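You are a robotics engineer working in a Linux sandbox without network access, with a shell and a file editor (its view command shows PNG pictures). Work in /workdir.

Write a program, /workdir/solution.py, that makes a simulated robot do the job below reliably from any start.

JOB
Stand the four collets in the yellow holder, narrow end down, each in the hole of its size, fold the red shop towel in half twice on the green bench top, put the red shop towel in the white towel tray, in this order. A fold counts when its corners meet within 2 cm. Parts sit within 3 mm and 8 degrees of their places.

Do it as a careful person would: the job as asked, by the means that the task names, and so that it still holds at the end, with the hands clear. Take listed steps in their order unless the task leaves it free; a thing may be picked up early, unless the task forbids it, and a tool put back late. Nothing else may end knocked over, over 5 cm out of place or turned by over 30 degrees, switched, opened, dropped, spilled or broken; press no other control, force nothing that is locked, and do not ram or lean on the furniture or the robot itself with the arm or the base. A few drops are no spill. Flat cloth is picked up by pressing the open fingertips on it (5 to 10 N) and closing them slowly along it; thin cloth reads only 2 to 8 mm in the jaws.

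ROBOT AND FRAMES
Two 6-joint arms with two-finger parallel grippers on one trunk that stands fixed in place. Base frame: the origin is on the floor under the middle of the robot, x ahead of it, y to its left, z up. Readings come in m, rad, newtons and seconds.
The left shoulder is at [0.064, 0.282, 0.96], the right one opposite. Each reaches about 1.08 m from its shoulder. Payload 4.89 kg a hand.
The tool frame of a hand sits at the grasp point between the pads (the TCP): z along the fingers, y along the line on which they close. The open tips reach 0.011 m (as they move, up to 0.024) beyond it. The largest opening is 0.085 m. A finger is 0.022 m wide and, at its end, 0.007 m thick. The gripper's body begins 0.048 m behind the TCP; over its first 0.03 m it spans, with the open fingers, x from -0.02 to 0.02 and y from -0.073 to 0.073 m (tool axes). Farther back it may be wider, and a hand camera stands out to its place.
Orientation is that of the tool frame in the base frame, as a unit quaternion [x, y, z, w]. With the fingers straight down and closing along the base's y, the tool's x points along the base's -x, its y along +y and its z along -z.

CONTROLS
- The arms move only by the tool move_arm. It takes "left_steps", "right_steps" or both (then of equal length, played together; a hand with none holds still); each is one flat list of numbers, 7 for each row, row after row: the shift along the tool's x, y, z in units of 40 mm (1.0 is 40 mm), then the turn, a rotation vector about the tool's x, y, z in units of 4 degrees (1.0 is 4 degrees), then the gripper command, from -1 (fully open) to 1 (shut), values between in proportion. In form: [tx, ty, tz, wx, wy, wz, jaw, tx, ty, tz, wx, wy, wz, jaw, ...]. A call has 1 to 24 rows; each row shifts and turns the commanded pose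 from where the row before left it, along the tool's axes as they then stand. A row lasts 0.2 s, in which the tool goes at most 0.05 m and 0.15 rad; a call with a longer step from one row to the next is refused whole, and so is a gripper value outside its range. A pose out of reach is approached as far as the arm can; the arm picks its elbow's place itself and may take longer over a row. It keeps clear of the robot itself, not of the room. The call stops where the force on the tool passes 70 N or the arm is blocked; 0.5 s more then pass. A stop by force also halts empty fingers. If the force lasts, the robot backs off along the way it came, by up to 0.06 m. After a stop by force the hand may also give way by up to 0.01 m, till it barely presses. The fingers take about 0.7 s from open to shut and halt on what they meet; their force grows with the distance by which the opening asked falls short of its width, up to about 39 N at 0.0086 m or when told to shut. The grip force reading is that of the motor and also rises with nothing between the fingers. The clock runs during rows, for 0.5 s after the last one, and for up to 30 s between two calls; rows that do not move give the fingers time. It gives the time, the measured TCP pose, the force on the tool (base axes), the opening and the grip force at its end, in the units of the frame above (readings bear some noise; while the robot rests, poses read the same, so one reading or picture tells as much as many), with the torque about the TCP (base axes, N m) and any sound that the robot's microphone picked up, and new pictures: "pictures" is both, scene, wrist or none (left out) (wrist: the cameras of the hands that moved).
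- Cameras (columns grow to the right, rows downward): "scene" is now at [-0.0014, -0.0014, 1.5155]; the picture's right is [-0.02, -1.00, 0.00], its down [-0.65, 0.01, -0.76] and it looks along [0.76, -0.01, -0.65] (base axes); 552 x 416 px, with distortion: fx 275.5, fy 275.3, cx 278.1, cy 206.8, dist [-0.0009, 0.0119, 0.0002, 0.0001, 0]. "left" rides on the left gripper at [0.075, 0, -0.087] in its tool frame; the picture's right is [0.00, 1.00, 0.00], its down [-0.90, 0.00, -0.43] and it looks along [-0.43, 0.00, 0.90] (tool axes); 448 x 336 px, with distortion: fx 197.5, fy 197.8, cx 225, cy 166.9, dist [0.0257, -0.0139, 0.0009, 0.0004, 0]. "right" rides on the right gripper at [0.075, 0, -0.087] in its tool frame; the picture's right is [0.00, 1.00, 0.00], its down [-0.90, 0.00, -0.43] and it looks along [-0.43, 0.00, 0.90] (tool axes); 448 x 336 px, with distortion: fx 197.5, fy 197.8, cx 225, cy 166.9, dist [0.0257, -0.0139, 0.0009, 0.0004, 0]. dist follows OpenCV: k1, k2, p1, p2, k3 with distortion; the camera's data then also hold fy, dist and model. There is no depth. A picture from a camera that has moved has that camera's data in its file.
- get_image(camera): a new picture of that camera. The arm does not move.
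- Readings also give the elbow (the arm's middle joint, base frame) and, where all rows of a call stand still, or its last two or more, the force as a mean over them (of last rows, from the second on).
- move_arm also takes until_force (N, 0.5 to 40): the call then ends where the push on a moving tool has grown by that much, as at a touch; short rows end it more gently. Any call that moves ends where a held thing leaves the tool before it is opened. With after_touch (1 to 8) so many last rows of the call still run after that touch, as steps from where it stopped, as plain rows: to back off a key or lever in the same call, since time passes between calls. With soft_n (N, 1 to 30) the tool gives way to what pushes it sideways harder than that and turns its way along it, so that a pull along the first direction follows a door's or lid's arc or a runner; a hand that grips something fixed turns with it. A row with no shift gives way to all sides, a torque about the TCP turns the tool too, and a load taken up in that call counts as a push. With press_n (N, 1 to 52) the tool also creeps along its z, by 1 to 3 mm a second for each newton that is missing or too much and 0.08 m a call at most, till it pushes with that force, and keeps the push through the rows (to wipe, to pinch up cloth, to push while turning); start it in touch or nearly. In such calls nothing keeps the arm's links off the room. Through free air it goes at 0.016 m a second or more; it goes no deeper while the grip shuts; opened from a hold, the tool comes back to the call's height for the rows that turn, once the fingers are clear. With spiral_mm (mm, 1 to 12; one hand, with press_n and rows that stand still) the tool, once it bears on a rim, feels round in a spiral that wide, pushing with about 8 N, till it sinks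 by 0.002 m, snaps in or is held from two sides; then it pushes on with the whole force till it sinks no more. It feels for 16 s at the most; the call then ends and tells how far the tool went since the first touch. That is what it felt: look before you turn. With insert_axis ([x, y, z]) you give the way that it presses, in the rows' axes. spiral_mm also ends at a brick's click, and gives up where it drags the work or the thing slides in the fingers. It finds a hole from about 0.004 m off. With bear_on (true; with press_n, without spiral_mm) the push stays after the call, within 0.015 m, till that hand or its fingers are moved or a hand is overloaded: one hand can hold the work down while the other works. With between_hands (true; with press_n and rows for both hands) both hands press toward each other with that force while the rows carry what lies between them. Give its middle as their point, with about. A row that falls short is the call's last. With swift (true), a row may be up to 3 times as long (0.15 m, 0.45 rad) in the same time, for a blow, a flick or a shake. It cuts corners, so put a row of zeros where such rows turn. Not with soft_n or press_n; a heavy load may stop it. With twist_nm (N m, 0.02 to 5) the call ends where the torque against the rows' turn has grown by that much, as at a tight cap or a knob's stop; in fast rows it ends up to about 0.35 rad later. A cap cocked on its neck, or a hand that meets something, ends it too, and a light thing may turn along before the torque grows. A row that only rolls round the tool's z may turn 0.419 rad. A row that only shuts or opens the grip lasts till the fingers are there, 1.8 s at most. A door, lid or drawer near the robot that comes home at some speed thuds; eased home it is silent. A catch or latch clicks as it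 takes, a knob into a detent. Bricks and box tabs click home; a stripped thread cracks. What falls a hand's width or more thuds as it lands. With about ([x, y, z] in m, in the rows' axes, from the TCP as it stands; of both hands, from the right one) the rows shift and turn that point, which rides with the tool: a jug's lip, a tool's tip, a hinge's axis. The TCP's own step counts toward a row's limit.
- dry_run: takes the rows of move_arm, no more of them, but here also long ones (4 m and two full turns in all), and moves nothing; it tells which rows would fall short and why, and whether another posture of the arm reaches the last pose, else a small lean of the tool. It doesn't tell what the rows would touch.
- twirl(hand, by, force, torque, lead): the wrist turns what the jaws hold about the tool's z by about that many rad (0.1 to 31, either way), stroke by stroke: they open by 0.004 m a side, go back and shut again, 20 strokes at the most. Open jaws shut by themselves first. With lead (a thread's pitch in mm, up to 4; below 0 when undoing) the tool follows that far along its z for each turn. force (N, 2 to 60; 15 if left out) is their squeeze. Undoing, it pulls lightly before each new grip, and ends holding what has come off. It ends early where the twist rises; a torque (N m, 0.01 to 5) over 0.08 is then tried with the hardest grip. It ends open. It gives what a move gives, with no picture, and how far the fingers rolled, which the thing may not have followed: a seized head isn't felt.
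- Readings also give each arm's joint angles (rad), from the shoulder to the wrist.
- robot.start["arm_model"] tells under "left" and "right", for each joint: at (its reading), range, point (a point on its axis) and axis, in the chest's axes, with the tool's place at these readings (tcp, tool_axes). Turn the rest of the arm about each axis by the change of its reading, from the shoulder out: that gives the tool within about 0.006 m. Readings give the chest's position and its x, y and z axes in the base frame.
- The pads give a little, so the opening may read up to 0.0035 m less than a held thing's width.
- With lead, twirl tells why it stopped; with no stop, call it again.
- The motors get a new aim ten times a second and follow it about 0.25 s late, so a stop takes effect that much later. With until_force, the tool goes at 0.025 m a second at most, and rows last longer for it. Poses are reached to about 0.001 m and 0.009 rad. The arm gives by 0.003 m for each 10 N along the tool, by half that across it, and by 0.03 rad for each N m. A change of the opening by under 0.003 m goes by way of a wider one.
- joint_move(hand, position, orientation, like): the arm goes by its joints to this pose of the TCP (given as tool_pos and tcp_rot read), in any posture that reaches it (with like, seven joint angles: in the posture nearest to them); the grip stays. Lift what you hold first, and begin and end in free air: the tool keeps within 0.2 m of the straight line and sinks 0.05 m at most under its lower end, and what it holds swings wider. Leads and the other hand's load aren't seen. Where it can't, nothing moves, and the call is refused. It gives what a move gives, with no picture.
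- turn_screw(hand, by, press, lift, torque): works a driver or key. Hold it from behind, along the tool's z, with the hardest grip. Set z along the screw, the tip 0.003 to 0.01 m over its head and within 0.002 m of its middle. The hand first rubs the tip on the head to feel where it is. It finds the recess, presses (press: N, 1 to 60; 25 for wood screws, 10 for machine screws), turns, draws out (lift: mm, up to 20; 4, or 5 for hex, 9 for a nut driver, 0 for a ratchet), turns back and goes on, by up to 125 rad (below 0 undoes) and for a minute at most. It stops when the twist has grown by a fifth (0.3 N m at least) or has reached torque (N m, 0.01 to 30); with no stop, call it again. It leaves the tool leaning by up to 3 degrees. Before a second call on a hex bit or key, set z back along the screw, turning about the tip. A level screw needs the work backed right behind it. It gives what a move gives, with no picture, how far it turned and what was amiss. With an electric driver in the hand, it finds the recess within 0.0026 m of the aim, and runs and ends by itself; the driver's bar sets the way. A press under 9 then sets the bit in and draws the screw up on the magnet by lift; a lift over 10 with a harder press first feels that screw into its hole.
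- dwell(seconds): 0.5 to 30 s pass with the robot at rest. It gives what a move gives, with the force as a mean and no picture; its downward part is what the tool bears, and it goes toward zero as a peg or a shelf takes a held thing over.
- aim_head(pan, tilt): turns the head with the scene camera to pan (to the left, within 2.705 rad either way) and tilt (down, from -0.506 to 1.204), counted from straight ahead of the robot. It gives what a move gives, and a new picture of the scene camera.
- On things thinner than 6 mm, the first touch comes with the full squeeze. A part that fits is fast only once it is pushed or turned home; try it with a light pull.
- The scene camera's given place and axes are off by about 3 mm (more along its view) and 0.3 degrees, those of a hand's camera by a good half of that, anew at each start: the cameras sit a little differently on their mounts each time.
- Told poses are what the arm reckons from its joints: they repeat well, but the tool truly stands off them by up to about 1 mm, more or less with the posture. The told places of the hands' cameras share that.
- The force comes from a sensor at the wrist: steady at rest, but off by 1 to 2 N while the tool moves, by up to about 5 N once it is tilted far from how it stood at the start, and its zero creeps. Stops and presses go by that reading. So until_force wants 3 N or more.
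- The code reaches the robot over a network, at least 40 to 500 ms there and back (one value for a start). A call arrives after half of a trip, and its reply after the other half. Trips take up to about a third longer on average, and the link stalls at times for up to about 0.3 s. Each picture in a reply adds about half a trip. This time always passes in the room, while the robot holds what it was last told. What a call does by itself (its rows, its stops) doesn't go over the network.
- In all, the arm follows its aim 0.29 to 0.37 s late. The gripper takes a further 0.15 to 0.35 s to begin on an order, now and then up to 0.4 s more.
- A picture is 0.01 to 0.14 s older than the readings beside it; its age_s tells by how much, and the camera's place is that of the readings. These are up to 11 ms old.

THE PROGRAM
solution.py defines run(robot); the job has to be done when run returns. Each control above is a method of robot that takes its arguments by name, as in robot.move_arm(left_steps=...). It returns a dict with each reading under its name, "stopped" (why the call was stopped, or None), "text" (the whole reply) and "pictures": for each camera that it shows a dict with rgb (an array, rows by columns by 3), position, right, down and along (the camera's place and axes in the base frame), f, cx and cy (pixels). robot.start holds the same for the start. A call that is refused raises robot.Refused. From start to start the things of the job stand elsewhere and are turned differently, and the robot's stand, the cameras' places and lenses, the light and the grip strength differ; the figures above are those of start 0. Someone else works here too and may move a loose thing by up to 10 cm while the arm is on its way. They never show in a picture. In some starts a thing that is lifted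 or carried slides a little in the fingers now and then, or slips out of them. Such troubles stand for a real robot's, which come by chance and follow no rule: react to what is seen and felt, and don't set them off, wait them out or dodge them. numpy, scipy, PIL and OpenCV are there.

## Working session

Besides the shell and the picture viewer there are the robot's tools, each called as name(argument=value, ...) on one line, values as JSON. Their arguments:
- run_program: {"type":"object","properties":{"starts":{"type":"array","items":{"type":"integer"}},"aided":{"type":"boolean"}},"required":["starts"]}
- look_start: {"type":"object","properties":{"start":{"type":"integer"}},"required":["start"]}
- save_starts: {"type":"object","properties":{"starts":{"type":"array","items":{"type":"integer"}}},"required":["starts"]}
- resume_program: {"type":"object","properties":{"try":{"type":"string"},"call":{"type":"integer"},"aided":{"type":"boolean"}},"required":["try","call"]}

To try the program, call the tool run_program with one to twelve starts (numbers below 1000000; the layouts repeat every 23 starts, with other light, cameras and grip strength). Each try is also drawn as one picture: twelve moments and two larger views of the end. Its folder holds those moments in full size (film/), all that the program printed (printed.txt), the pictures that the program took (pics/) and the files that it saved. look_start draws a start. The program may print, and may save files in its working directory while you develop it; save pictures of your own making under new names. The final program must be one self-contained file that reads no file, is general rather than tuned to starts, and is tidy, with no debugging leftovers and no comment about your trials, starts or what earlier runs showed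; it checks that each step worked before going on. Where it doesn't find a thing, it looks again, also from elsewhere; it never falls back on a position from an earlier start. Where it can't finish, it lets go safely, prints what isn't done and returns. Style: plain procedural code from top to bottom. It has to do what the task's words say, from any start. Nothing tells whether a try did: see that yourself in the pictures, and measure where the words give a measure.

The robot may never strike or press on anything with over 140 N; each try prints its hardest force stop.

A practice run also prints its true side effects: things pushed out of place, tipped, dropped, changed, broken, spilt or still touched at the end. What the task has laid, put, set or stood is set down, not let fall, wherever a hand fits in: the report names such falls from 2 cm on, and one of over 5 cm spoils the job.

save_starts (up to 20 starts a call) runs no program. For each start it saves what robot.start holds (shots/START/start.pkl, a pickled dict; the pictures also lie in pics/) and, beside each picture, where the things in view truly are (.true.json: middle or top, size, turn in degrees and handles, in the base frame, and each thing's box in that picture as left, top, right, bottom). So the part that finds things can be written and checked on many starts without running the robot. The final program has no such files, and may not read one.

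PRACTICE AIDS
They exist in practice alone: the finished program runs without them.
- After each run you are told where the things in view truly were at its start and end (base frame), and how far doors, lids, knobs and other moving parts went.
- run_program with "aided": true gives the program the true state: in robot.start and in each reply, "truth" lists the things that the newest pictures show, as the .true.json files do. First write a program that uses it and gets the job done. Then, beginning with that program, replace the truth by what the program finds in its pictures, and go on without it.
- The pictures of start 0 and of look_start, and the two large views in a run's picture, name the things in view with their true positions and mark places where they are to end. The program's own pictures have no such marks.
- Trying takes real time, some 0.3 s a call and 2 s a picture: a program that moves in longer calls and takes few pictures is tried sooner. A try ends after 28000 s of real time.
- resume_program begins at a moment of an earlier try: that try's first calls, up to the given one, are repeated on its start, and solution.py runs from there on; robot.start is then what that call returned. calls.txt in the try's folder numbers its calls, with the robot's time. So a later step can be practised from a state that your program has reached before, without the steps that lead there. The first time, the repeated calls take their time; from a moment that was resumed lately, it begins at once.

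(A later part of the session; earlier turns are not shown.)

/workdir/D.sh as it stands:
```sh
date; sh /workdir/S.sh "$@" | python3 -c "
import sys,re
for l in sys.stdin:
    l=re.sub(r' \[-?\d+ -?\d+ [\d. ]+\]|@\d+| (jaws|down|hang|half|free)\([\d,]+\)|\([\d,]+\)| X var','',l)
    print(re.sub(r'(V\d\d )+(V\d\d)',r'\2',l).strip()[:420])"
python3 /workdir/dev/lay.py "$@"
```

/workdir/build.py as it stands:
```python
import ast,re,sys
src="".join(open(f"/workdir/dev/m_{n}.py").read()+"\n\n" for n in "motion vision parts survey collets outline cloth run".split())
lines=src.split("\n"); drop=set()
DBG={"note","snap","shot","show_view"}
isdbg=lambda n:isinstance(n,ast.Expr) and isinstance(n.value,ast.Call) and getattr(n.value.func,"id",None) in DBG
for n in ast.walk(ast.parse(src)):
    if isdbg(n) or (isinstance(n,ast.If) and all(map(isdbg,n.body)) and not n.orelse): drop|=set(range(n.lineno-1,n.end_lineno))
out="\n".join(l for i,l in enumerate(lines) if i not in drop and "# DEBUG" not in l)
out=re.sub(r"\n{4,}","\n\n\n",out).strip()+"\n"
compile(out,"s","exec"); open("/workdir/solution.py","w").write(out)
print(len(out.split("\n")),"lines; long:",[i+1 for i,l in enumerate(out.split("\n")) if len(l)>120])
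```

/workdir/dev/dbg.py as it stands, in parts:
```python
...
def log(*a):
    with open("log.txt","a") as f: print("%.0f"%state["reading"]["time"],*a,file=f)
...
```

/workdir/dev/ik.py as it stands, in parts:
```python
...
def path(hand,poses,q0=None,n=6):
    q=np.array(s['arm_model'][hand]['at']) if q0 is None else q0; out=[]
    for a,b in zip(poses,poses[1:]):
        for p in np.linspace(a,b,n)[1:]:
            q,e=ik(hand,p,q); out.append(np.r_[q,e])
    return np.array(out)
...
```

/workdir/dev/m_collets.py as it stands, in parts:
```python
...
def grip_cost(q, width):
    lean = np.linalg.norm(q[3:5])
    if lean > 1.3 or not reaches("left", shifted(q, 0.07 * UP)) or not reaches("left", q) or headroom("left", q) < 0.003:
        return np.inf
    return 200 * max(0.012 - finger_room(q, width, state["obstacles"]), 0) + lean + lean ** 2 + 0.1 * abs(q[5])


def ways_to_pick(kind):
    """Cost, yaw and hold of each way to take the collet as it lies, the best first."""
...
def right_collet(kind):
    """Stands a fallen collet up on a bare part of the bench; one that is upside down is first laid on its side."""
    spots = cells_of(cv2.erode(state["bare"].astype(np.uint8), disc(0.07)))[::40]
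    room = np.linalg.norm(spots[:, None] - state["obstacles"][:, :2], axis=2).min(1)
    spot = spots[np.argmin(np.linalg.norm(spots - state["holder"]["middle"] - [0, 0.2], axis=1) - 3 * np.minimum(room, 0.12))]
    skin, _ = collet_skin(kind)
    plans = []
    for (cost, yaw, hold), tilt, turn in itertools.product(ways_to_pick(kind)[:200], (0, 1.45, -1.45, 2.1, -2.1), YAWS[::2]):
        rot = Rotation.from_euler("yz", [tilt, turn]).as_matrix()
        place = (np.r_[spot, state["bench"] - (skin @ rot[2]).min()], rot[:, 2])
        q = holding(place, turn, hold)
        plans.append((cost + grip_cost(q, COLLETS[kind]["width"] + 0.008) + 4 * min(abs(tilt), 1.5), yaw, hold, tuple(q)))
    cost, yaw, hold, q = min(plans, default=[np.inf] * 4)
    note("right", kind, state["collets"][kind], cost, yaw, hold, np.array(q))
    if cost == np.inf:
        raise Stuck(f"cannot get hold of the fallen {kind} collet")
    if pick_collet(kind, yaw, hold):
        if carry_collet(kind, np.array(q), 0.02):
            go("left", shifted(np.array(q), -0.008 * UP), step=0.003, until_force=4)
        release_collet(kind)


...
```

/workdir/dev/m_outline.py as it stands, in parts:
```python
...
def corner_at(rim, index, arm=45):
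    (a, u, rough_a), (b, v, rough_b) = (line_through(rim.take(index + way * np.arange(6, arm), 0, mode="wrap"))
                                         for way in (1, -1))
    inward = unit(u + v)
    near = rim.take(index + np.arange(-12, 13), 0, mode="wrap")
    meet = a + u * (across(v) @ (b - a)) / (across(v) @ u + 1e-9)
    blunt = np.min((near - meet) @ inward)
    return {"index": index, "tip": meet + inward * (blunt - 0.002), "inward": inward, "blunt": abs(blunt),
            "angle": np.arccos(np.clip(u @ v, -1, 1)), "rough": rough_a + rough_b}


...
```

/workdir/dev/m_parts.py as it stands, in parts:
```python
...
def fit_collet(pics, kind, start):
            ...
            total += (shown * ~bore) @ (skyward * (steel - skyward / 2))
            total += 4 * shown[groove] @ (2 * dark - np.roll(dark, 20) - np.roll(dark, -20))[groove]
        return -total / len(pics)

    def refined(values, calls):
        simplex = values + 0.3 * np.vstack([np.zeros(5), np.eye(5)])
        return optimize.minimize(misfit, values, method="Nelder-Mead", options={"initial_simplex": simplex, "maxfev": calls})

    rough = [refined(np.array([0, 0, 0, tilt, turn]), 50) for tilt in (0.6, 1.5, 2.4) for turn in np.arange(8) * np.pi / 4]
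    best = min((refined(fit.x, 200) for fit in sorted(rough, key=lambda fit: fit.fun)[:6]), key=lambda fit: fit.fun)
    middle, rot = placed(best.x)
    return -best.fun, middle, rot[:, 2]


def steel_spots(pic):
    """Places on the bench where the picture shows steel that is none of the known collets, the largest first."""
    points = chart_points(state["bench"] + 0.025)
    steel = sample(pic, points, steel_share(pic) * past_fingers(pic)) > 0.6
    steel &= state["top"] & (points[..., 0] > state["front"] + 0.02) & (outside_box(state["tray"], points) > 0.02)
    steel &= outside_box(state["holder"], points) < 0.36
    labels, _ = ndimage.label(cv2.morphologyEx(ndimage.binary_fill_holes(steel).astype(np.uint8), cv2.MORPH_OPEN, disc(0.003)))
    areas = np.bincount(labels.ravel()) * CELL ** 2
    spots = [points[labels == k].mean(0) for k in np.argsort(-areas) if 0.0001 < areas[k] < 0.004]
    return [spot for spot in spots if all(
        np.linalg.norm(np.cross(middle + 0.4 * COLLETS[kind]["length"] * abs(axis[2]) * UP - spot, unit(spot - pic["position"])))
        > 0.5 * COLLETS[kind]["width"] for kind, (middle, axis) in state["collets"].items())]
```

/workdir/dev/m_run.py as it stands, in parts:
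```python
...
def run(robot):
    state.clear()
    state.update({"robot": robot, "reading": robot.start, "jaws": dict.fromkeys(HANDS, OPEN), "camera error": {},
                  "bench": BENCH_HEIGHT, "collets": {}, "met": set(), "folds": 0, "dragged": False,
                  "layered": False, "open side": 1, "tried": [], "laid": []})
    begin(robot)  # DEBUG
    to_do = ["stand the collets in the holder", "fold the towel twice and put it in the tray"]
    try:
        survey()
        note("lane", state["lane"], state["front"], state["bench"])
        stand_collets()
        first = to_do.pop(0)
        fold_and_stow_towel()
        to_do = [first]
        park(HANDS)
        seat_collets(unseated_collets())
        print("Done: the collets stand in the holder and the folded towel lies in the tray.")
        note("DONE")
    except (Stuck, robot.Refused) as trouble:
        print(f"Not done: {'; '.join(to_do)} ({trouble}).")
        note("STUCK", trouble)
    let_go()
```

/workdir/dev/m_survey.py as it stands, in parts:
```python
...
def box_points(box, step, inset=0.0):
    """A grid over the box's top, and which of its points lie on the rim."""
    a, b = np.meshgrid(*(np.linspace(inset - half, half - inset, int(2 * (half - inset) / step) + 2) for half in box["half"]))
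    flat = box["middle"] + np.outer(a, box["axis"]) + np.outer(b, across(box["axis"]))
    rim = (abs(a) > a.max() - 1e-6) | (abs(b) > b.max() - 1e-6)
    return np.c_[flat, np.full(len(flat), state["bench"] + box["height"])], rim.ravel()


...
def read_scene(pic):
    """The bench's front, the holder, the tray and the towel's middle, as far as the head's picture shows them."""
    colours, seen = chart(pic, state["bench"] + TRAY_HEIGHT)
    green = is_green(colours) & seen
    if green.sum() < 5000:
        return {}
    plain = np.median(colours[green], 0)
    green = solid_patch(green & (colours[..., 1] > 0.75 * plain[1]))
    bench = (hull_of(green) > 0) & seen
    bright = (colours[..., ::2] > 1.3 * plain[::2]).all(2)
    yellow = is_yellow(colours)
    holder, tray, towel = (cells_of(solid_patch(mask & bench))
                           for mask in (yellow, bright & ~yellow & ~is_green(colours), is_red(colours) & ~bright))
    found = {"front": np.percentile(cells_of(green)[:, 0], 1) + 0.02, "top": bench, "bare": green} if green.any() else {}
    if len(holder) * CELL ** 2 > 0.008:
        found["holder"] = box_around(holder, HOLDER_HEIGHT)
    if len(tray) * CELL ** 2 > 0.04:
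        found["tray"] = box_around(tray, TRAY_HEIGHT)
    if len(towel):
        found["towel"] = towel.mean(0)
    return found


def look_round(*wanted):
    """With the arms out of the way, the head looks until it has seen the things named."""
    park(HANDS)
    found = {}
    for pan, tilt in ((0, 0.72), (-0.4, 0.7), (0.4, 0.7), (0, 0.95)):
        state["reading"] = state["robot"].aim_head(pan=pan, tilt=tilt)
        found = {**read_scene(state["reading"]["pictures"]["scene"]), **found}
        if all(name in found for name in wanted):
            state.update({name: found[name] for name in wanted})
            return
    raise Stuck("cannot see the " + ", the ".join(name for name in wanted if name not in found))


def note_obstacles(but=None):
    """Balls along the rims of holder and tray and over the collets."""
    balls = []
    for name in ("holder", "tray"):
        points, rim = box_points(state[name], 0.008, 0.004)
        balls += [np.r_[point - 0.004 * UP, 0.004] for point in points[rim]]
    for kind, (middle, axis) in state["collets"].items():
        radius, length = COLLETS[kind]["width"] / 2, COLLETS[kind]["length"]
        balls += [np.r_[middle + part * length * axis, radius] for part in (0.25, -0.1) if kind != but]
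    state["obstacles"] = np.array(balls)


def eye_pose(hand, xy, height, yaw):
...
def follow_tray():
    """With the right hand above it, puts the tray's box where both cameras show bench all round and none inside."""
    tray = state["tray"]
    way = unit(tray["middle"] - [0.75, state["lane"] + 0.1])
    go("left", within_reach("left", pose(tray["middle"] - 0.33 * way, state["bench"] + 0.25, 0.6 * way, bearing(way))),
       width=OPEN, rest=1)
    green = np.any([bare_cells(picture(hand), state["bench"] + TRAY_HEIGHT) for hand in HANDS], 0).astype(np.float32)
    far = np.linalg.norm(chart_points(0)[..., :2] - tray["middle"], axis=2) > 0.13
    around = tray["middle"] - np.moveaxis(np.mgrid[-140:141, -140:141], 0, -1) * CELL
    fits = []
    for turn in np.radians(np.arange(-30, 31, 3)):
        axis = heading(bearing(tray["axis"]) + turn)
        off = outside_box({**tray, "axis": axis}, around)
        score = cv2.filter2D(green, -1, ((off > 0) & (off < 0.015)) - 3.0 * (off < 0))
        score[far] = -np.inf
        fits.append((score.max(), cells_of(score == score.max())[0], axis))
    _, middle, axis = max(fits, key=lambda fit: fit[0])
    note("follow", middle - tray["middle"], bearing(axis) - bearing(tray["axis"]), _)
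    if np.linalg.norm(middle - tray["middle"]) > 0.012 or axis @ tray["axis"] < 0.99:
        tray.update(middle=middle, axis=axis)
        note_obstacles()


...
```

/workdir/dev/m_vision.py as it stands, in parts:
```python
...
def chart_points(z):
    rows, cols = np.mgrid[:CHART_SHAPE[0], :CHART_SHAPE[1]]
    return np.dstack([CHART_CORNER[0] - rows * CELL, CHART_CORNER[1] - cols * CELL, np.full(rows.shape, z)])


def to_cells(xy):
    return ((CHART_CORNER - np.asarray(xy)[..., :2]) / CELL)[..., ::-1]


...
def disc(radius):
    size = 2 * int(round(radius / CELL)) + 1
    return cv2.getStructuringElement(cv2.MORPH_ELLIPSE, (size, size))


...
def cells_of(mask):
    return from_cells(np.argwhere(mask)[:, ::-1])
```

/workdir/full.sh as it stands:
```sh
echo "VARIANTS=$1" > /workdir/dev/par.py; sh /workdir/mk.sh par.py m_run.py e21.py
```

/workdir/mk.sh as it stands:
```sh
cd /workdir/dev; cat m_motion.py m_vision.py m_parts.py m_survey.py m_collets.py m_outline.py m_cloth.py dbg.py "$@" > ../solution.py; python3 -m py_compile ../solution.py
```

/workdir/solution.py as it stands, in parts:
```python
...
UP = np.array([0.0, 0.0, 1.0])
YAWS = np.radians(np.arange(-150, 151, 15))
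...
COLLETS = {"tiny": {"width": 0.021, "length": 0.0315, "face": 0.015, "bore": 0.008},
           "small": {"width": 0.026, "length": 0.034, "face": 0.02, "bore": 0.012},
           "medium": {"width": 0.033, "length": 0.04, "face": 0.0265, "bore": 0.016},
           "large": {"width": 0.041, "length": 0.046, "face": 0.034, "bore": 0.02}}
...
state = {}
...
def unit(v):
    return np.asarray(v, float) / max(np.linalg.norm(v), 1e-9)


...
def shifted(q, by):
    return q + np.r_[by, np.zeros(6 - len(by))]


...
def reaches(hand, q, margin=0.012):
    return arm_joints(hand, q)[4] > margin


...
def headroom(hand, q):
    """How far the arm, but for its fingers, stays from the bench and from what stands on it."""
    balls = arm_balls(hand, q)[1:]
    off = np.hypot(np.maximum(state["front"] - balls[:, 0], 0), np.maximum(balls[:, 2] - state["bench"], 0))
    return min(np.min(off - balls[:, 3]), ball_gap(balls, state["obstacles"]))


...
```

```bash
cd /workdir && python3 - <<'E'
def edit(p,*pairs):
    s=open('dev/'+p).read()
    for a,b in pairs:
        assert s.count(a)==1,(a,s.count(a)); s=s.replace(a,b)
    open('dev/'+p,'w').write(s)
edit('m_vision.py',('''def to_cells(xy):''','''def cells_near(xy, radius):
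    return np.linalg.norm(chart_points(0)[..., :2] - xy, axis=2) < radius


def to_cells(xy):'''))
edit('m_parts.py',('''        simplex = values + 0.3 * np.vstack([np.zeros(5), np.eye(5)])
        return optimize.minimize(misfit, values, method="Nelder-Mead", options={"initial_simplex": simplex, "maxfev": calls})
''','''        options = {"initial_simplex": values + 0.3 * np.vstack([np.zeros(5), np.eye(5)]), "maxfev": calls}
        return optimize.minimize(misfit, values, method="Nelder-Mead", options=options)
'''),('''    rough = [refined(np.array([0, 0, 0, tilt, turn]), 50) for tilt''','''    rough = [refined(np.array([0, 0, 0, tilt, turn]), 50)
             for tilt'''),
('''    labels, _ = ndimage.label(cv2.morphologyEx(ndimage.binary_fill_holes(steel).astype(np.uint8), cv2.MORPH_OPEN, disc(0.003)))
''','''    steel = ndimage.binary_fill_holes(steel).astype(np.uint8)
    labels, _ = ndimage.label(cv2.morphologyEx(steel, cv2.MORPH_OPEN, disc(0.003)))
'''),('''    return [spot for spot in spots if all(
        np.linalg.norm(np.cross(middle + 0.4 * COLLETS[kind]["length"] * abs(axis[2]) * UP - spot, unit(spot - pic["position"])))
        > 0.5 * COLLETS[kind]["width"] for kind, (middle, axis) in state["collets"].items())]
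''','''    for kind, (middle, axis) in state["collets"].items():
        top = middle + 0.4 * COLLETS[kind]["length"] * abs(axis[2]) * UP
        spots = [spot for spot in spots
                 if np.linalg.norm(np.cross(top - spot, unit(spot - pic["position"]))) > COLLETS[kind]["width"] / 2]
    return spots
'''))
edit('m_survey.py',('''    a, b = np.meshgrid(*(np.linspace(inset - half, half - inset, int(2 * (half - inset) / step) + 2) for half in box["half"]))
''','''    a, b = np.meshgrid(*(np.linspace(-half, half, int(2 * half / step) + 2) for half in box["half"] - inset))
'''),('''    found = {"front": np.percentile(cells_of(green)[:, 0], 1) + 0.02, "top": bench, "bare": green} if green.any() else {}
''','''    found = {}
    if green.any():
        found.update(front=np.percentile(cells_of(green)[:, 0], 1) + 0.02, top=bench, bare=green)
'''),('''    far = np.linalg.norm(chart_points(0)[..., :2] - tray["middle"], axis=2) > 0.13
''','''    far = ~cells_near(tray["middle"], 0.13)
'''))
edit('m_collets.py',('''    if lean > 1.3 or not reaches("left", shifted(q, 0.07 * UP)) or not reaches("left", q) or headroom("left", q) < 0.003:
''','''    if lean > 1.3 or not all(reaches("left", shifted(q, z * UP)) for z in (0, 0.07)) or headroom("left", q) < 0.003:
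'''),('''    spot = spots[np.argmin(np.linalg.norm(spots - state["holder"]["middle"] - [0, 0.2], axis=1) - 3 * np.minimum(room, 0.12))]
''','''    far = np.linalg.norm(spots - state["holder"]["middle"] - [0, 0.2], axis=1)
    spot = spots[np.argmin(far - 3 * np.minimum(room, 0.12))]
'''),('''    plans = []
    for (cost, yaw, hold), tilt, turn in itertools.product(ways_to_pick(kind)[:200], (0, 1.45, -1.45, 2.1, -2.1), YAWS[::2]):
''','''    plans, tilts = [], (0, 1.45, -1.45, 2.1, -2.1)
    for (cost, yaw, hold), tilt, turn in itertools.product(ways_to_pick(kind)[:200], tilts, YAWS[::2]):
'''),('''        plans.append((cost + grip_cost(q, COLLETS[kind]["width"] + 0.008) + 4 * min(abs(tilt), 1.5), yaw, hold, tuple(q)))
''','''        cost += grip_cost(q, COLLETS[kind]["width"] + 0.008) + 4 * min(abs(tilt), 1.5)
        plans.append((cost, yaw, hold, tuple(q)))
'''))
edit('m_outline.py',('''                                         for way in (1, -1))''','''                                        for way in (1, -1))'''))
edit('m_run.py',("except (Stuck, robot.Refused) as","except (Stuck, robot.Refused, ValueError, IndexError) as"))
E
python3 build.py; python3 - <<'E'
import ast,collections
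src=open('/workdir/solution.py').read(); t=ast.parse(src)
loads=collections.Counter(n.id for n in ast.walk(t) if isinstance(n,ast.Name) and isinstance(n.ctx,ast.Load))
import builtins
defs=set(n.id for n in ast.walk(t) if isinstance(n,ast.Name) and isinstance(n.ctx,ast.Store))|{n.name for n in ast.walk(t) if isinstance(n,(ast.FunctionDef,ast.ClassDef))}|{n.arg for n in ast.walk(t) if isinstance(n,ast.arg)}
print('unused',[d for d in defs if not loads[d]]); print('undefined',[l for l in loads if l not in defs and not hasattr(builtins,l)])
for f in t.body:
    if isinstance(f,ast.FunctionDef):
        L={n.id for n in ast.walk(f) if isinstance(n,ast.Name) and isinstance(n.ctx,ast.Load)}
        St={n.id for n in ast.walk(f) if isinstance(n,ast.Name) and isinstance(n.ctx,ast.Store)}|{n.arg for n in ast.walk(f) if isinstance(n,ast.arg)}
        if St-L-{'_'}: print(f.name,St-L)
E
sh full.sh '[dict(MOVES=30)]'
```

```text
1563 lines; long: [623, 1318]
unused ['dwell', '_', 'force']
undefined ['np', 'cv2', 'ndimage', 'itertools', 'Rotation', 'optimize', 'trouble']
```

run_program(starts=[38,46,47,48,49,50,51,52,53,54,55,56], aided=true)

```text
start 38: the program ran to its end; ended at 649 s after 355 calls; force stops 0; side effects: none; picture: runs/049_start38/film.png
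truly, at the start (base frame, m): large collet middle [0.915, 0.49, 0.763], turned -46.0 degrees; medium collet middle [0.909, 0.383, 0.76], turned -51.0 degrees; small collet middle [0.717, 0.488, 0.757], turned 31.0 degrees; tiny collet middle [0.848, 0.375, 0.756], turned -143.0 degrees; red shop towel middle [0.906, 0.045, 0.759], its own corners [[0.88, -0.001, 0.741], [0.973, -0.064, 0.776], [0.894, -0.008, 0.783], [0.828, 0.183, 0.741]], 24% lying open; green bench top top [0.97, 0.0, 0.74], turned -90.0 degrees; white towel tray top [0.817, -0.247, 0.744], turned -100.0 degrees; white towel tray middle [0.817, -0.247, 0.755], turned -100.0 degrees
truly, at the end (base frame, m): large collet middle [0.876, 0.301, 0.769], turned -91.0 degrees; medium collet middle [0.819, 0.301, 0.766], turned 12.0 degrees; small collet middle [0.768, 0.301, 0.763], turned -14.0 degrees; tiny collet middle [0.721, 0.301, 0.762], turned 157.0 degrees; red shop towel middle [0.817, -0.245, 0.748], its own corners [[0.734, -0.157, 0.751], [0.735, -0.151, 0.745], [0.746, -0.154, 0.747], [0.735, -0.155, 0.749]], 27% lying open; green bench top top [0.97, 0.0, 0.74], turned -90.0 degrees; white towel tray top [0.817, -0.247, 0.744], turned -100.0 degrees
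Done: the collets stand in the holder and the folded towel lies in the tray.

start 46: the program ran to its end; ended at 581 s after 309 calls; force stops 0; side effects: none; picture: runs/049_start46/film.png
truly, at the start (base frame, m): large collet middle [0.672, 0.079, 0.763], turned 126.0 degrees; medium collet middle [0.766, 0.313, 0.76], turned 34.0 degrees; small collet middle [0.831, 0.218, 0.757], turned -157.0 degrees; tiny collet middle [0.978, 0.296, 0.756], turned 134.0 degrees; red shop towel middle [0.849, -0.184, 0.755], its own corners [[0.825, -0.226, 0.741], [0.932, -0.283, 0.773], [0.964, -0.196, 0.741], [0.773, -0.032, 0.741]], 32% lying open; green bench top top [0.97, -0.15, 0.74], turned -90.0 degrees; white towel tray top [0.87, -0.479, 0.744], turned -59.0 degrees; white towel tray middle [0.87, -0.479, 0.755], turned -59.0 degrees
truly, at the end (base frame, m): large collet middle [0.875, 0.151, 0.769], turned 65.0 degrees; medium collet middle [0.819, 0.151, 0.766], turned -26.0 degrees; small collet middle [0.768, 0.151, 0.763], turned -36.0 degrees; tiny collet middle [0.722, 0.151, 0.762], turned 74.0 degrees; red shop towel middle [0.869, -0.474, 0.748], its own corners [[0.828, -0.584, 0.747], [0.824, -0.585, 0.747], [0.821, -0.582, 0.749], [0.821, -0.591, 0.745]], 27% lying open; green bench top top [0.97, -0.15, 0.74], turned -90.0 degrees; white towel tray top [0.87, -0.479, 0.744], turned -59.0 degrees
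Done: the collets stand in the holder and the folded towel lies in the tray.

start 47: the program ran to its end; ended at 636 s after 298 calls; force stops 0; side effects: none; picture: runs/049_start47/film.png
truly, at the start (base frame, m): large collet middle [0.742, 0.373, 0.763], turned -153.0 degrees; medium collet middle [0.937, 0.158, 0.76], turned -174.0 degrees; small collet middle [0.744, 0.462, 0.757], turned -78.0 degrees; tiny collet middle [0.67, 0.219, 0.756], turned 106.0 degrees; red shop towel middle [0.872, -0.086, 0.76], its own corners [[0.856, -0.143, 0.741], [0.96, -0.179, 0.777], [0.938, -0.047, 0.741], [0.765, 0.034, 0.741]], 29% lying open; white towel tray top [0.913, -0.442, 0.744], turned -68.0 degrees
truly, at the end (base frame, m): large collet middle [0.876, 0.251, 0.769], turned -153.0 degrees; medium collet middle [0.82, 0.25, 0.766], turned 127.0 degrees; small collet middle [0.767, 0.25, 0.763], turned -33.0 degrees; tiny collet middle [0.722, 0.251, 0.762], turned 91.0 degrees; red shop towel middle [0.913, -0.444, 0.747], its own corners [[0.846, -0.545, 0.747], [0.848, -0.547, 0.748], [0.845, -0.541, 0.75], [0.848, -0.549, 0.745]], 27% lying open; green bench top top [0.97, -0.05, 0.74], turned -90.0 degrees; white towel tray top [0.913, -0.442, 0.744], turned -68.0 degrees
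Done: the collets stand in the holder and the folded towel lies in the tray.

start 48: the program ran to its end; ended at 598 s after 288 calls; force stops 0; side effects: none; picture: runs/049_start48/film.png
truly, at the start (base frame, m): large collet middle [0.735, 0.329, 0.763], turned 173.0 degrees; medium collet middle [0.792, 0.28, 0.76], turned 0.0 degrees; small collet middle [0.981, 0.243, 0.757], turned 69.0 degrees; tiny collet middle [0.68, 0.241, 0.756], turned 36.0 degrees; red shop towel middle [0.838, -0.085, 0.759], its own corners [[0.827, -0.133, 0.741], [0.937, -0.163, 0.776], [0.943, -0.059, 0.741], [0.713, 0.004, 0.741]], 29% lying open; green bench top top [0.97, -0.1, 0.74], turned -90.0 degrees; white towel tray top [0.914, -0.459, 0.744], turned -72.0 degrees
truly, at the end (base frame, m): large collet middle [0.875, 0.201, 0.769], turned 127.0 degrees; medium collet middle [0.82, 0.201, 0.766], turned -60.0 degrees; small collet middle [0.768, 0.201, 0.763], turned 116.0 degrees; tiny collet middle [0.723, 0.2, 0.762], turned 21.0 degrees; red shop towel middle [0.915, -0.46, 0.749], its own corners [[0.854, -0.559, 0.747], [0.849, -0.552, 0.748], [0.842, -0.556, 0.75], [0.843, -0.565, 0.745]], 27% lying open; green bench top top [0.97, -0.1, 0.74], turned -90.0 degrees; white towel tray top [0.914, -0.459, 0.744], turned -72.0 degrees
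Done: the collets stand in the holder and the folded towel lies in the tray.

start 49: the program ran to its end; ended at 627 s after 298 calls; force stops 0; side effects: none; picture: runs/049_start49/film.png
truly, at the start (base frame, m): large collet middle [0.64, 0.268, 0.763], turned 144.0 degrees; medium collet middle [0.68, 0.47, 0.76], turned 31.0 degrees; small collet middle [0.866, 0.35, 0.757], turned 71.0 degrees; tiny collet middle [0.781, 0.49, 0.756], turned -66.0 degrees; red shop towel middle [0.887, 0.006, 0.758], its own corners [[0.89, -0.04, 0.741], [1.006, -0.044, 0.776], [1.001, 0.052, 0.741], [0.746, 0.094, 0.741]], 30% lying open; green bench top top [0.97, 0.0, 0.74], turned -90.0 degrees; white towel tray top [0.853, -0.293, 0.744], turned -106.0 degrees
truly, at the end (base frame, m): large collet middle [0.876, 0.301, 0.769], turned 144.0 degrees; medium collet middle [0.82, 0.3, 0.766], turned 77.0 degrees; small collet middle [0.767, 0.301, 0.763], turned 41.0 degrees; tiny collet middle [0.721, 0.301, 0.762], turned -67.0 degrees; red shop towel middle [0.855, -0.293, 0.748], its own corners [[0.745, -0.336, 0.747], [0.741, -0.334, 0.749], [0.741, -0.328, 0.75], [0.738, -0.335, 0.745]], 27% lying open; green bench top top [0.97, 0.0, 0.74], turned -90.0 degrees; white towel tray top [0.853, -0.293, 0.744], turned -106.0 degrees
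Done: the collets stand in the holder and the folded towel lies in the tray.

start 50: the program ran to its end; ended at 510 s after 277 calls; force stops 0; side effects: none; picture: runs/049_start50/film.png
truly, at the start (base frame, m): large collet middle [0.953, 0.338, 0.763], turned 123.0 degrees; medium collet middle [0.664, 0.223, 0.76], turned 87.0 degrees; small collet middle [0.686, 0.345, 0.757], turned -26.0 degrees; tiny collet middle [0.783, 0.457, 0.756], turned -26.0 degrees; red shop towel middle [0.886, 0.016, 0.758], its own corners [[0.871, -0.033, 0.741], [1.0, -0.047, 0.776], [0.964, 0.003, 0.741], [0.779, 0.109, 0.741]], 29% lying open; green bench top top [0.97, -0.05, 0.74], turned -90.0 degrees; white towel tray top [0.869, -0.45, 0.744], turned -85.0 degrees
truly, at the end (base frame, m): large collet middle [0.876, 0.25, 0.769], turned 124.0 degrees; medium collet middle [0.82, 0.249, 0.766], turned 118.0 degrees; small collet middle [0.768, 0.25, 0.763], turned -70.0 degrees; tiny collet middle [0.722, 0.25, 0.762], turned -25.0 degrees; red shop towel middle [0.872, -0.448, 0.748], its own corners [[0.768, -0.391, 0.752], [0.764, -0.384, 0.745], [0.765, -0.39, 0.747], [0.775, -0.386, 0.749]], 26% lying open; green bench top top [0.97, -0.05, 0.74], turned -90.0 degrees; white towel tray top [0.869, -0.45, 0.744], turned -85.0 degrees
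Done: the collets stand in the holder and the folded towel lies in the tray.

start 51: the program ran to its end; ended at 1387 s after 754 calls; force stops 0; side effects: none; picture: runs/049_start51/film.png
truly, at the start (base frame, m): large collet middle [0.929, 0.417, 0.763], turned 61.0 degrees; medium collet middle [0.966, 0.35, 0.76], turned 91.0 degrees; small collet middle [0.701, 0.311, 0.757], turned -153.0 degrees; tiny collet middle [0.849, 0.327, 0.756], turned -30.0 degrees; red shop towel middle [0.947, 0.004, 0.76], its own corners [[0.93, -0.048, 0.741], [1.032, -0.095, 0.777], [0.982, -0.041, 0.769], [0.861, 0.135, 0.741]], 25% lying open; green bench top top [0.97, -0.05, 0.74], turned -90.0 degrees; white towel tray top [0.783, -0.327, 0.744], turned -92.0 degrees; white towel tray middle [0.783, -0.327, 0.755], turned -92.0 degrees
truly, at the end (base frame, m): large collet middle [0.876, 0.251, 0.769], turned 61.0 degrees; medium collet middle [0.82, 0.251, 0.766], turned 151.0 degrees; small collet middle [0.767, 0.251, 0.763], turned 60.0 degrees; tiny collet middle [0.722, 0.25, 0.762], turned -90.0 degrees; red shop towel middle [0.765, -0.001, 0.746], its own corners [[0.827, -0.102, 0.752], [0.829, -0.101, 0.751], [0.826, -0.097, 0.743], [0.828, -0.092, 0.748]], 26% lying open; green bench top top [0.97, -0.05, 0.74], turned -90.0 degrees; white towel tray top [0.783, -0.327, 0.744], turned -92.0 degrees
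Not done: fold the towel twice and put it in the tray (the towel does not stay folded).

start 52: the program ran to its end; ended at 566 s after 311 calls; force stops 0; side effects: none; picture: runs/049_start52/film.png
truly, at the start (base frame, m): large collet middle [0.862, 0.478, 0.763], turned 27.0 degrees; medium collet middle [1.032, 0.371, 0.76], turned -126.0 degrees; small collet middle [0.884, 0.402, 0.757], turned -5.0 degrees; tiny collet middle [0.652, 0.474, 0.756], turned 75.0 degrees; red shop towel middle [0.865, 0.14, 0.757], its own corners [[0.844, 0.086, 0.741], [0.946, 0.037, 0.776], [0.953, 0.147, 0.741], [0.765, 0.281, 0.741]], 30% lying open; green bench top top [0.97, 0.05, 0.74], turned -90.0 degrees; white towel tray top [0.812, -0.343, 0.744], turned -85.0 degrees; white towel tray middle [0.812, -0.343, 0.755], turned -85.0 degrees
truly, at the end (base frame, m): large collet middle [0.875, 0.35, 0.769], turned 27.0 degrees; medium collet middle [0.819, 0.35, 0.766], turned -127.0 degrees; small collet middle [0.767, 0.35, 0.763], turned -2.0 degrees; tiny collet middle [0.721, 0.35, 0.762], turned 75.0 degrees; red shop towel middle [0.81, -0.337, 0.747], its own corners [[0.724, -0.418, 0.747], [0.724, -0.422, 0.748], [0.721, -0.413, 0.75], [0.723, -0.423, 0.745]], 27% lying open; green bench top top [0.97, 0.05, 0.74], turned -90.0 degrees; white towel tray top [0.812, -0.343, 0.744], turned -85.0 degrees
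Done: the collets stand in the holder and the folded towel lies in the tray.

start 53: the program ran to its end; ended at 613 s after 317 calls; force stops 0; side effects: none; picture: runs/049_start53/film.png
truly, at the start (base frame, m): large collet middle [0.839, 0.341, 0.763], turned -156.0 degrees; medium collet middle [0.758, 0.455, 0.76], turned 174.0 degrees; small collet middle [0.936, 0.439, 0.757], turned -10.0 degrees; tiny collet middle [0.648, 0.172, 0.756], turned -96.0 degrees; red shop towel middle [0.866, -0.076, 0.758], its own corners [[0.829, -0.118, 0.741], [0.923, -0.192, 0.776], [0.961, -0.076, 0.741], [0.785, 0.058, 0.741]], 29% lying open; white towel tray top [0.909, -0.429, 0.744], turned -109.0 degrees
truly, at the end (base frame, m): large collet middle [0.877, 0.25, 0.769], turned 179.0 degrees; medium collet middle [0.82, 0.25, 0.766], turned -126.0 degrees; small collet middle [0.768, 0.251, 0.763], turned 37.0 degrees; tiny collet middle [0.722, 0.25, 0.762], turned -156.0 degrees; red shop towel middle [0.905, -0.432, 0.747], its own corners [[0.789, -0.467, 0.746], [0.791, -0.47, 0.748], [0.79, -0.463, 0.75], [0.79, -0.47, 0.745]], 26% lying open; green bench top top [0.97, -0.05, 0.74], turned -90.0 degrees; white towel tray top [0.909, -0.429, 0.744], turned -109.0 degrees
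Done: the collets stand in the holder and the folded towel lies in the tray.

start 54: the program ran to its end; ended at 568 s after 297 calls; force stops 0; side effects: none; picture: runs/049_start54/film.png
truly, at the start (base frame, m): large collet middle [0.677, 0.367, 0.763], turned 39.0 degrees; medium collet middle [0.729, 0.215, 0.76], turned 24.0 degrees; small collet middle [0.808, 0.223, 0.757], turned 10.0 degrees; tiny collet middle [0.957, 0.249, 0.756], turned -8.0 degrees; red shop towel middle [0.945, -0.097, 0.758], its own corners [[0.952, -0.149, 0.741], [1.063, -0.152, 0.776], [0.997, -0.083, 0.741], [0.791, -0.042, 0.741]], 27% lying open; green bench top top [0.97, -0.15, 0.74], turned -90.0 degrees; white towel tray top [0.787, -0.479, 0.744], turned -90.0 degrees; white towel tray middle [0.787, -0.479, 0.755], turned -90.0 degrees
truly, at the end (base frame, m): large collet middle [0.877, 0.15, 0.769], turned 40.0 degrees; medium collet middle [0.82, 0.151, 0.766], turned 159.0 degrees; small collet middle [0.768, 0.15, 0.763], turned 129.0 degrees; tiny collet middle [0.722, 0.151, 0.762], turned -9.0 degrees; red shop towel middle [0.786, -0.481, 0.748], its own corners [[0.687, -0.551, 0.747], [0.692, -0.554, 0.747], [0.691, -0.548, 0.749], [0.687, -0.555, 0.745]], 27% lying open; green bench top top [0.97, -0.15, 0.74], turned -90.0 degrees; white towel tray top [0.787, -0.479, 0.744], turned -90.0 degrees; white towel tray middle [0.787, -0.479, 0.755], turned -90.0 degrees
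Done: the collets stand in the holder and the folded towel lies in the tray.

start 55: the program ran to its end; ended at 600 s after 306 calls; force stops 0; side effects: none; picture: runs/049_start55/film.png
truly, at the start (base frame, m): large collet middle [0.827, 0.424, 0.763], turned 132.0 degrees; medium collet middle [0.733, 0.582, 0.76], turned -113.0 degrees; small collet middle [0.661, 0.385, 0.757], turned 69.0 degrees; red shop towel middle [0.878, 0.044, 0.757], its own corners [[0.86, -0.007, 0.741], [0.94, -0.068, 0.753], [0.976, 0.08, 0.741], [0.827, 0.178, 0.741]], 33% lying open; green bench top top [0.97, 0.05, 0.74], turned -90.0 degrees; white towel tray top [0.851, -0.362, 0.744], turned -84.0 degrees
truly, at the end (base frame, m): large collet middle [0.875, 0.349, 0.769], turned -167.0 degrees; medium collet middle [0.82, 0.349, 0.766], turned -173.0 degrees; small collet middle [0.767, 0.35, 0.763], turned 129.0 degrees; tiny collet middle [0.721, 0.35, 0.762], turned 65.0 degrees; red shop towel middle [0.852, -0.364, 0.748], its own corners [[0.759, -0.439, 0.747], [0.768, -0.445, 0.749], [0.762, -0.437, 0.753], [0.757, -0.447, 0.745]], 27% lying open; green bench top top [0.97, 0.05, 0.74], turned -90.0 degrees; white towel tray top [0.851, -0.362, 0.744], turned -84.0 degrees
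Done: the collets stand in the holder and the folded towel lies in the tray.

start 56: the program ran to its end; ended at 554 s after 300 calls; force stops 0; side effects: none; picture: runs/049_start56/film.png
truly, at the start (base frame, m): large collet middle [0.852, 0.279, 0.763], turned -111.0 degrees; medium collet middle [0.66, 0.256, 0.76], turned -62.0 degrees; small collet middle [0.785, 0.278, 0.757], turned -123.0 degrees; tiny collet middle [0.96, 0.277, 0.756], turned 104.0 degrees; red shop towel middle [0.831, -0.068, 0.759], its own corners [[0.799, -0.115, 0.741], [0.881, -0.175, 0.762], [0.924, -0.108, 0.741], [0.775, 0.039, 0.741]], 28% lying open; green bench top top [0.97, -0.1, 0.74], turned -90.0 degrees; white towel tray top [0.814, -0.477, 0.744], turned -99.0 degrees; white towel tray middle [0.814, -0.477, 0.755], turned -99.0 degrees
truly, at the end (base frame, m): large collet middle [0.877, 0.201, 0.769], turned -156.0 degrees; medium collet middle [0.82, 0.201, 0.766], turned -123.0 degrees; small collet middle [0.768, 0.201, 0.763], turned 176.0 degrees; tiny collet middle [0.722, 0.2, 0.762], turned 44.0 degrees; red shop towel middle [0.816, -0.478, 0.748], its own corners [[0.708, -0.532, 0.747], [0.71, -0.535, 0.748], [0.706, -0.527, 0.751], [0.706, -0.535, 0.745]], 27% lying open; green bench top top [0.97, -0.1, 0.74], turned -90.0 degrees; white towel tray top [0.814, -0.477, 0.744], turned -99.0 degrees; white towel tray middle [0.814, -0.477, 0.755], turned -99.0 degrees
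Done: the collets stand in the holder and the folded towel lies in the tray.
```

```bash
cd /workdir && sh D.sh 049
```

```text
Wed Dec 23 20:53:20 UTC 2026
049_start38 0 V12 follow [-0.002 -0.002] 0.0 5584.0 V13 DONE t 644
049_start46 0 V10 follow [-0. -0.004] -1.1102e-16 5233.0 V11 DONE t 574
049_start47 0 V10 follow [-0.002 0.003] 0.0 4923.0 V11 DONE t 629
049_start48 0 V09 follow [-0.003 0.006] 0.0 3416.0 V10 DONE t 591
049_start49 0 V10 follow [-0.002 0.002] 0.0 5585.0 V11 DONE t 621
049_start50 0 V09 follow [-0.003 0.001] 0.0 5849.0 V10 DONE t 504
049_start51 0 !!107:slip right small  V10 follow [-0.001 0.004] 6.9388e-18 4309.0 V11 pinchr2.1/43 V20 follow [-0.001 0.002] 6.9388e-18 5052.0 V21 pinchr2.9/44 V25 pinchl2.9/40 V30 STUCK the towel does not stay folded t 1380
049_start52 0 V10 follow [-0.002 0.001] 0.0 4849.0 V11 DONE t 560
049_start53 0 !!107:slip V10 follow [-0.003 0.004] 0.0 5088.0 V11 DONE t 606
049_start54 0 V07 !!418:short[0.008 0.004] V10 follow [-0.002 0. ] 0.0 5454.0 V11 DONE t 562
049_start55 0 V10 follow [-0.004 0.001] 0.0 5730.0 V11 DONE t 593
049_start56 0 V10 follow [-0.001 0.001] 0.0 5251.0 V11 DONE t 547
mean    
std     
```

```bash
cd /workdir && sh S.sh 049_start51 | fold -w 4000; cat dev/lay.py; cat > dev/fd.py <<'E'
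import re,glob,sys
for d in sorted(glob.glob(f'/workdir/runs/{sys.argv[1]}_*')):
    out=[]
    for l in open(d+'/log.txt'):
        m=re.search(r'VIEW.* d ([\d ]+)$',l.strip())
        if m: D=list(map(int,m.group(1).split()))
        if 'folded?' in l:
            k='folded? 1' in l
            n=[float(x) for x in re.findall(r'-?\d*\.\d*',l)]; out.append(f"({max(D[:2]) if k else max(D)}){n[0]*1000:.0f},{n[1]*1000:.0f}"+(f",{n[2]*100:.0f},{n[3]*100:.0f}" if n[3] else ''))
    print(d.split('start')[-1],*out)
E
python3 dev/fd.py 049; grep '!!' runs/049_start54/log.txt | cut -c1-250
```

```text
049_start51 X var 0 !!107:slip right small  V01@127 V02@138 V03@163 V04@174 free(13,8) V05@215(13,8) [6 7 0.97 0.0483] V06@226(12,8) [8 8 0.96 0] V07@237(13,7) [3 10 0.96 0] jaws(12,7) down(52) free(13) V08@274(13) [13 -0 0.96 0.0841] V09@285(13) [13 1 0.94 0] V10@296(13) [9 3 0.93 0] jaws(15) follow [-0.001 0.004] 6.9388e-18 4309.0 hang(15) down(16) half(13) free(12) V11@338(12) [27 9 0.89 0.0218] pinchr2.1/43 V12@356 V13@381 V14@392 free(10,10) V15@430(10,10) [7 7 0.97 0.0391] V16@441(10,10) [9 7 0.95 0] V17@452(11,9) [1 7 0.97 0] jaws(10,9) down(52) free(14) V18@489(14) [12 1 0.96 0.0599] V19@500(12) [11 3 0.94 0] V20@511(13) [7 5 0.94 0] jaws(13) follow [-0.001 0.002] 6.9388e-18 5052.0 hang(12) down(11) half(14) free(15) V21@553(15) [21 4 0.94 0.0227] pinchr2.9/44 V22@576(16,11) V23@587(16,11) jaws(16,10) V24@612(36,24) V25@629(37,25) pinchl2.9/40 V26@646 V27@657 free(11,6) V28@695(11,6) [5 11 0.96 0.0862] V29@706(11,10) [6 9 0.96 0] V30@717(11,8) [7 10 0.96 0] jaws(12,8) down(50) free(11) STUCK the towel does not stay folded t 1380
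import re,sys,glob,numpy as np
def C(l): return np.array([list(map(int,x.split(','))) for x in re.findall(r'-?\d+,-?\d+,-?\d+',l)])
# per try: L2,L3,L4 relative to L1 in (v: fold-2 way, u: fold-1 way); + = sticks out
acc={}
for a in sys.argv[1:]:
  for d in sorted(glob.glob(f'/workdir/runs/{a}*'),key=lambda d:int(d.split('start')[-1])):
    ev=[];tray=None;var=''
    for l in open(d+'/log.txt'):
        w=l.split()
        if w[1]=='T': ev.append((w[2],C(l)))
        if w[1:3]==['X','var']: var=w[3]
        if w[1]=='tray': tray=1000*np.array([float(x) for x in re.findall(r'-?\d\.\d*',l)][:2])
    fr=[i for i,e in enumerate(ev) if e[0]=='free']
    if len(fr)<3 or ev[fr[-1]-2][0]!='half': continue
    f1,f2,f3=fr[-3:]
    h1=set(np.argsort(-ev[f1-2][1][:,2])[:2]); h2=set(np.argsort(-ev[f2-2][1][:,2])[:2]); al={0,1,2,3}
    try: L=[list(s)[0] for s in(al-h1-h2,h1-h2,h1&h2,h2-h1)]
    except IndexError: continue
    f=lambda v:' '.join('%3d,%-3d'%tuple(np.round(x)) for x in v)
    c=ev[f1][1][L]; s=np.sign(c[0,1]-c[3,1])
    r1=np.array([[(c[1]-c[0])[1]*s,-(c[1]-c[0])[0]],[-(c[2]-c[3])[1]*s,-(c[2]-c[3])[0]]])
    c=ev[f2][1][L]; r2=(c[1:]-c[0])[:,:2]
    def rot(c,out):
        a=np.arctan2(402,293)-np.arctan2(out[1],out[0]); R=np.array([[np.cos(a),-np.sin(a)],[np.sin(a),np.cos(a)]]); return (c[1:]-c[0])[:,:2]@R.T
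    j=[i for i,e in enumerate(ev) if e[0]=='jaws'][-1]
    r3=rot(ev[j][1][L],[-1,0]); c=ev[f3][1][L]; r4=rot(c,c[0,:2]-tray)
    for k,r in enumerate((r1,r2,r3,r4)): acc.setdefault(k,[]).append(r)
    print(f"v{var}{d.split('start')[-1]:>4s} f1 {f(r1)} |f2 {f(r2)} |jaws {f(r3)} |tray {f(r4)} z {c[:,2]} max {np.linalg.norm(c[:,None]-c,axis=2).max():.0f}")
for n,g in(('mean',np.mean),('std ',np.std)): print(n,'  ',' |    '.join(f(g(acc[k],0)) for k in acc))
38 (8)5,9,96,3 (10)6,6 (9)2,9 (11)18,5,94,3 (12)17,4 (11)14,3 (13)15,5,96,2
46 (8)6,8,97,2 (8)5,8 (9)5,7 (8)11,2,97,2 (8)10,2 (8)9,4 (10)17,7,96,2
47 (5)5,5,97,4 (4)4,4 (4)5,4 (10)11,4,97,2 (10)11,4 (8)10,4 (10)14,3,96,3
48 (12)4,10,97,2 (12)5,9 (12)3,10 (12)10,2,97,4 (12)11,2 (13)10,4 (15)17,4,95,2
49 (8)4,9,97,3 (7)3,9 (8)4,8 (9)14,4,94,3 (9)12,3 (7)13,3 (9)13,4,98,2
50 (11)3,8,97,7 (12)5,8 (11)2,9 (13)10,2,97,4 (13)9,2 (13)15,1 (12)17,4,97,2
51 (13)6,7,97,5 (12)8,8 (13)3,10 (13)13,-0,96,8 (13)13,1 (13)9,3 (12)27,9,89,2 (10)7,7,97,4 (10)9,7 (11)1,7 (14)12,1,96,6 (12)11,3 (13)7,5 (15)21,4,94,2 (11)5,11,96,9 (11)6,9 (11)7,10
52 (4)4,8,98,2 (4)6,9 (4)5,7 (11)11,5,97,2 (11)10,3 (10)11,6 (11)14,7,97,2
53 (5)0,7,98,2 (5)2,4 (5)4,6 (8)13,5,97,2 (8)13,4 (8)12,3 (9)14,3,97,2
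54 (7)5,8,97,3 (7)4,9 (7)4,9 (6)11,3,98,2 (6)11,3 (7)12,4 (9)18,5,96,2
55 (6)2,7,97,2 (6)1,6 (6)3,3 (11)15,4,97,2 (11)13,6 (11)13,6 (14)20,4,95,2
56 (3)4,9,98,2 (4)5,8 (4)5,8 (7)11,4,98,2 (6)11,4 (7)10,5 (10)15,4,97,2
418   !! None [0.008 0.004] [[ 0.829 -0.017  0.769 -0.188 -0.054 -1.602] [ 0.826 -0.195  0.773 -0.253  0.051  1.537]] gap 0.096
```

```bash
cd /workdir && python3 - <<'E'
import cv2,numpy as np,re,glob
ims=[cv2.imread(f'/workdir/runs/049_start{s}/ov_{k:02d}.png')[110:370,50:310] for s,k in ((51,8),(51,10),(51,11),(51,21),(55,11))]
cv2.imwrite('/workdir/v/b.png',np.hstack(ims))
E
```

```text
(no output)
```

View /workdir/v/b.png

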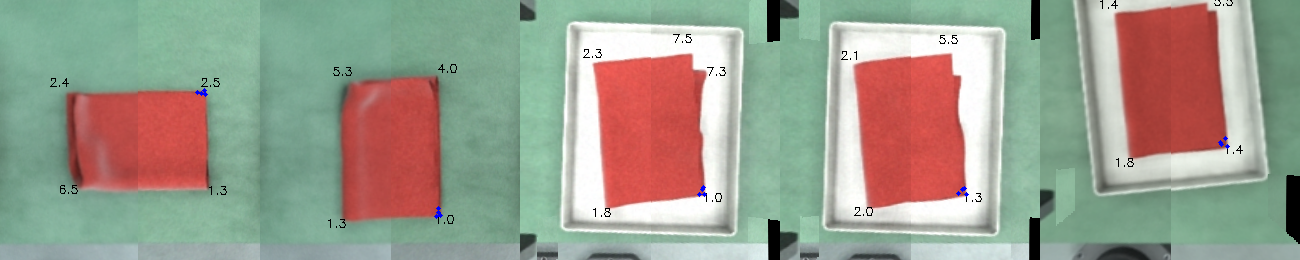

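```bash
cd /workdir && cat > dev/fin.py <<'E'
import cv2,numpy as np,re,glob,sys
sys.path.insert(0,'/workdir')
cols=[]
for a in sys.argv[1:]:
  for d in sorted(glob.glob(f'/workdir/runs/{a}_*')):
    fs=sorted(glob.glob(d+'/ov_*.png'))
    if '049_start51' in d: fs=fs[:11]
    col=[]
    for f in [fs[k] for k in (-5,-4,-2,-1)]:
        im=cv2.imread(f); x=im.astype(int); m=(x[...,2]-x[...,1]>40); ys,xs=np.nonzero(m); cy,cx=int(np.median(ys)),int(np.median(xs))
        h=115 if not col else 70 if len(col)==1 else 85
        im=cv2.copyMakeBorder(im,120,120,120,120,0)[cy+120-h:cy+120+h,cx+40:cx+200].copy(); col.append(im)
    c=np.vstack(col); cv2.putText(c,d.split('start')[-1],(2,12),0,0.45,(255,0,255),1); cols.append(c)
cv2.imwrite('/workdir/v/b.png',np.hstack(cols))
E
python3 dev/fin.py 049
```

```text
(no output)
```

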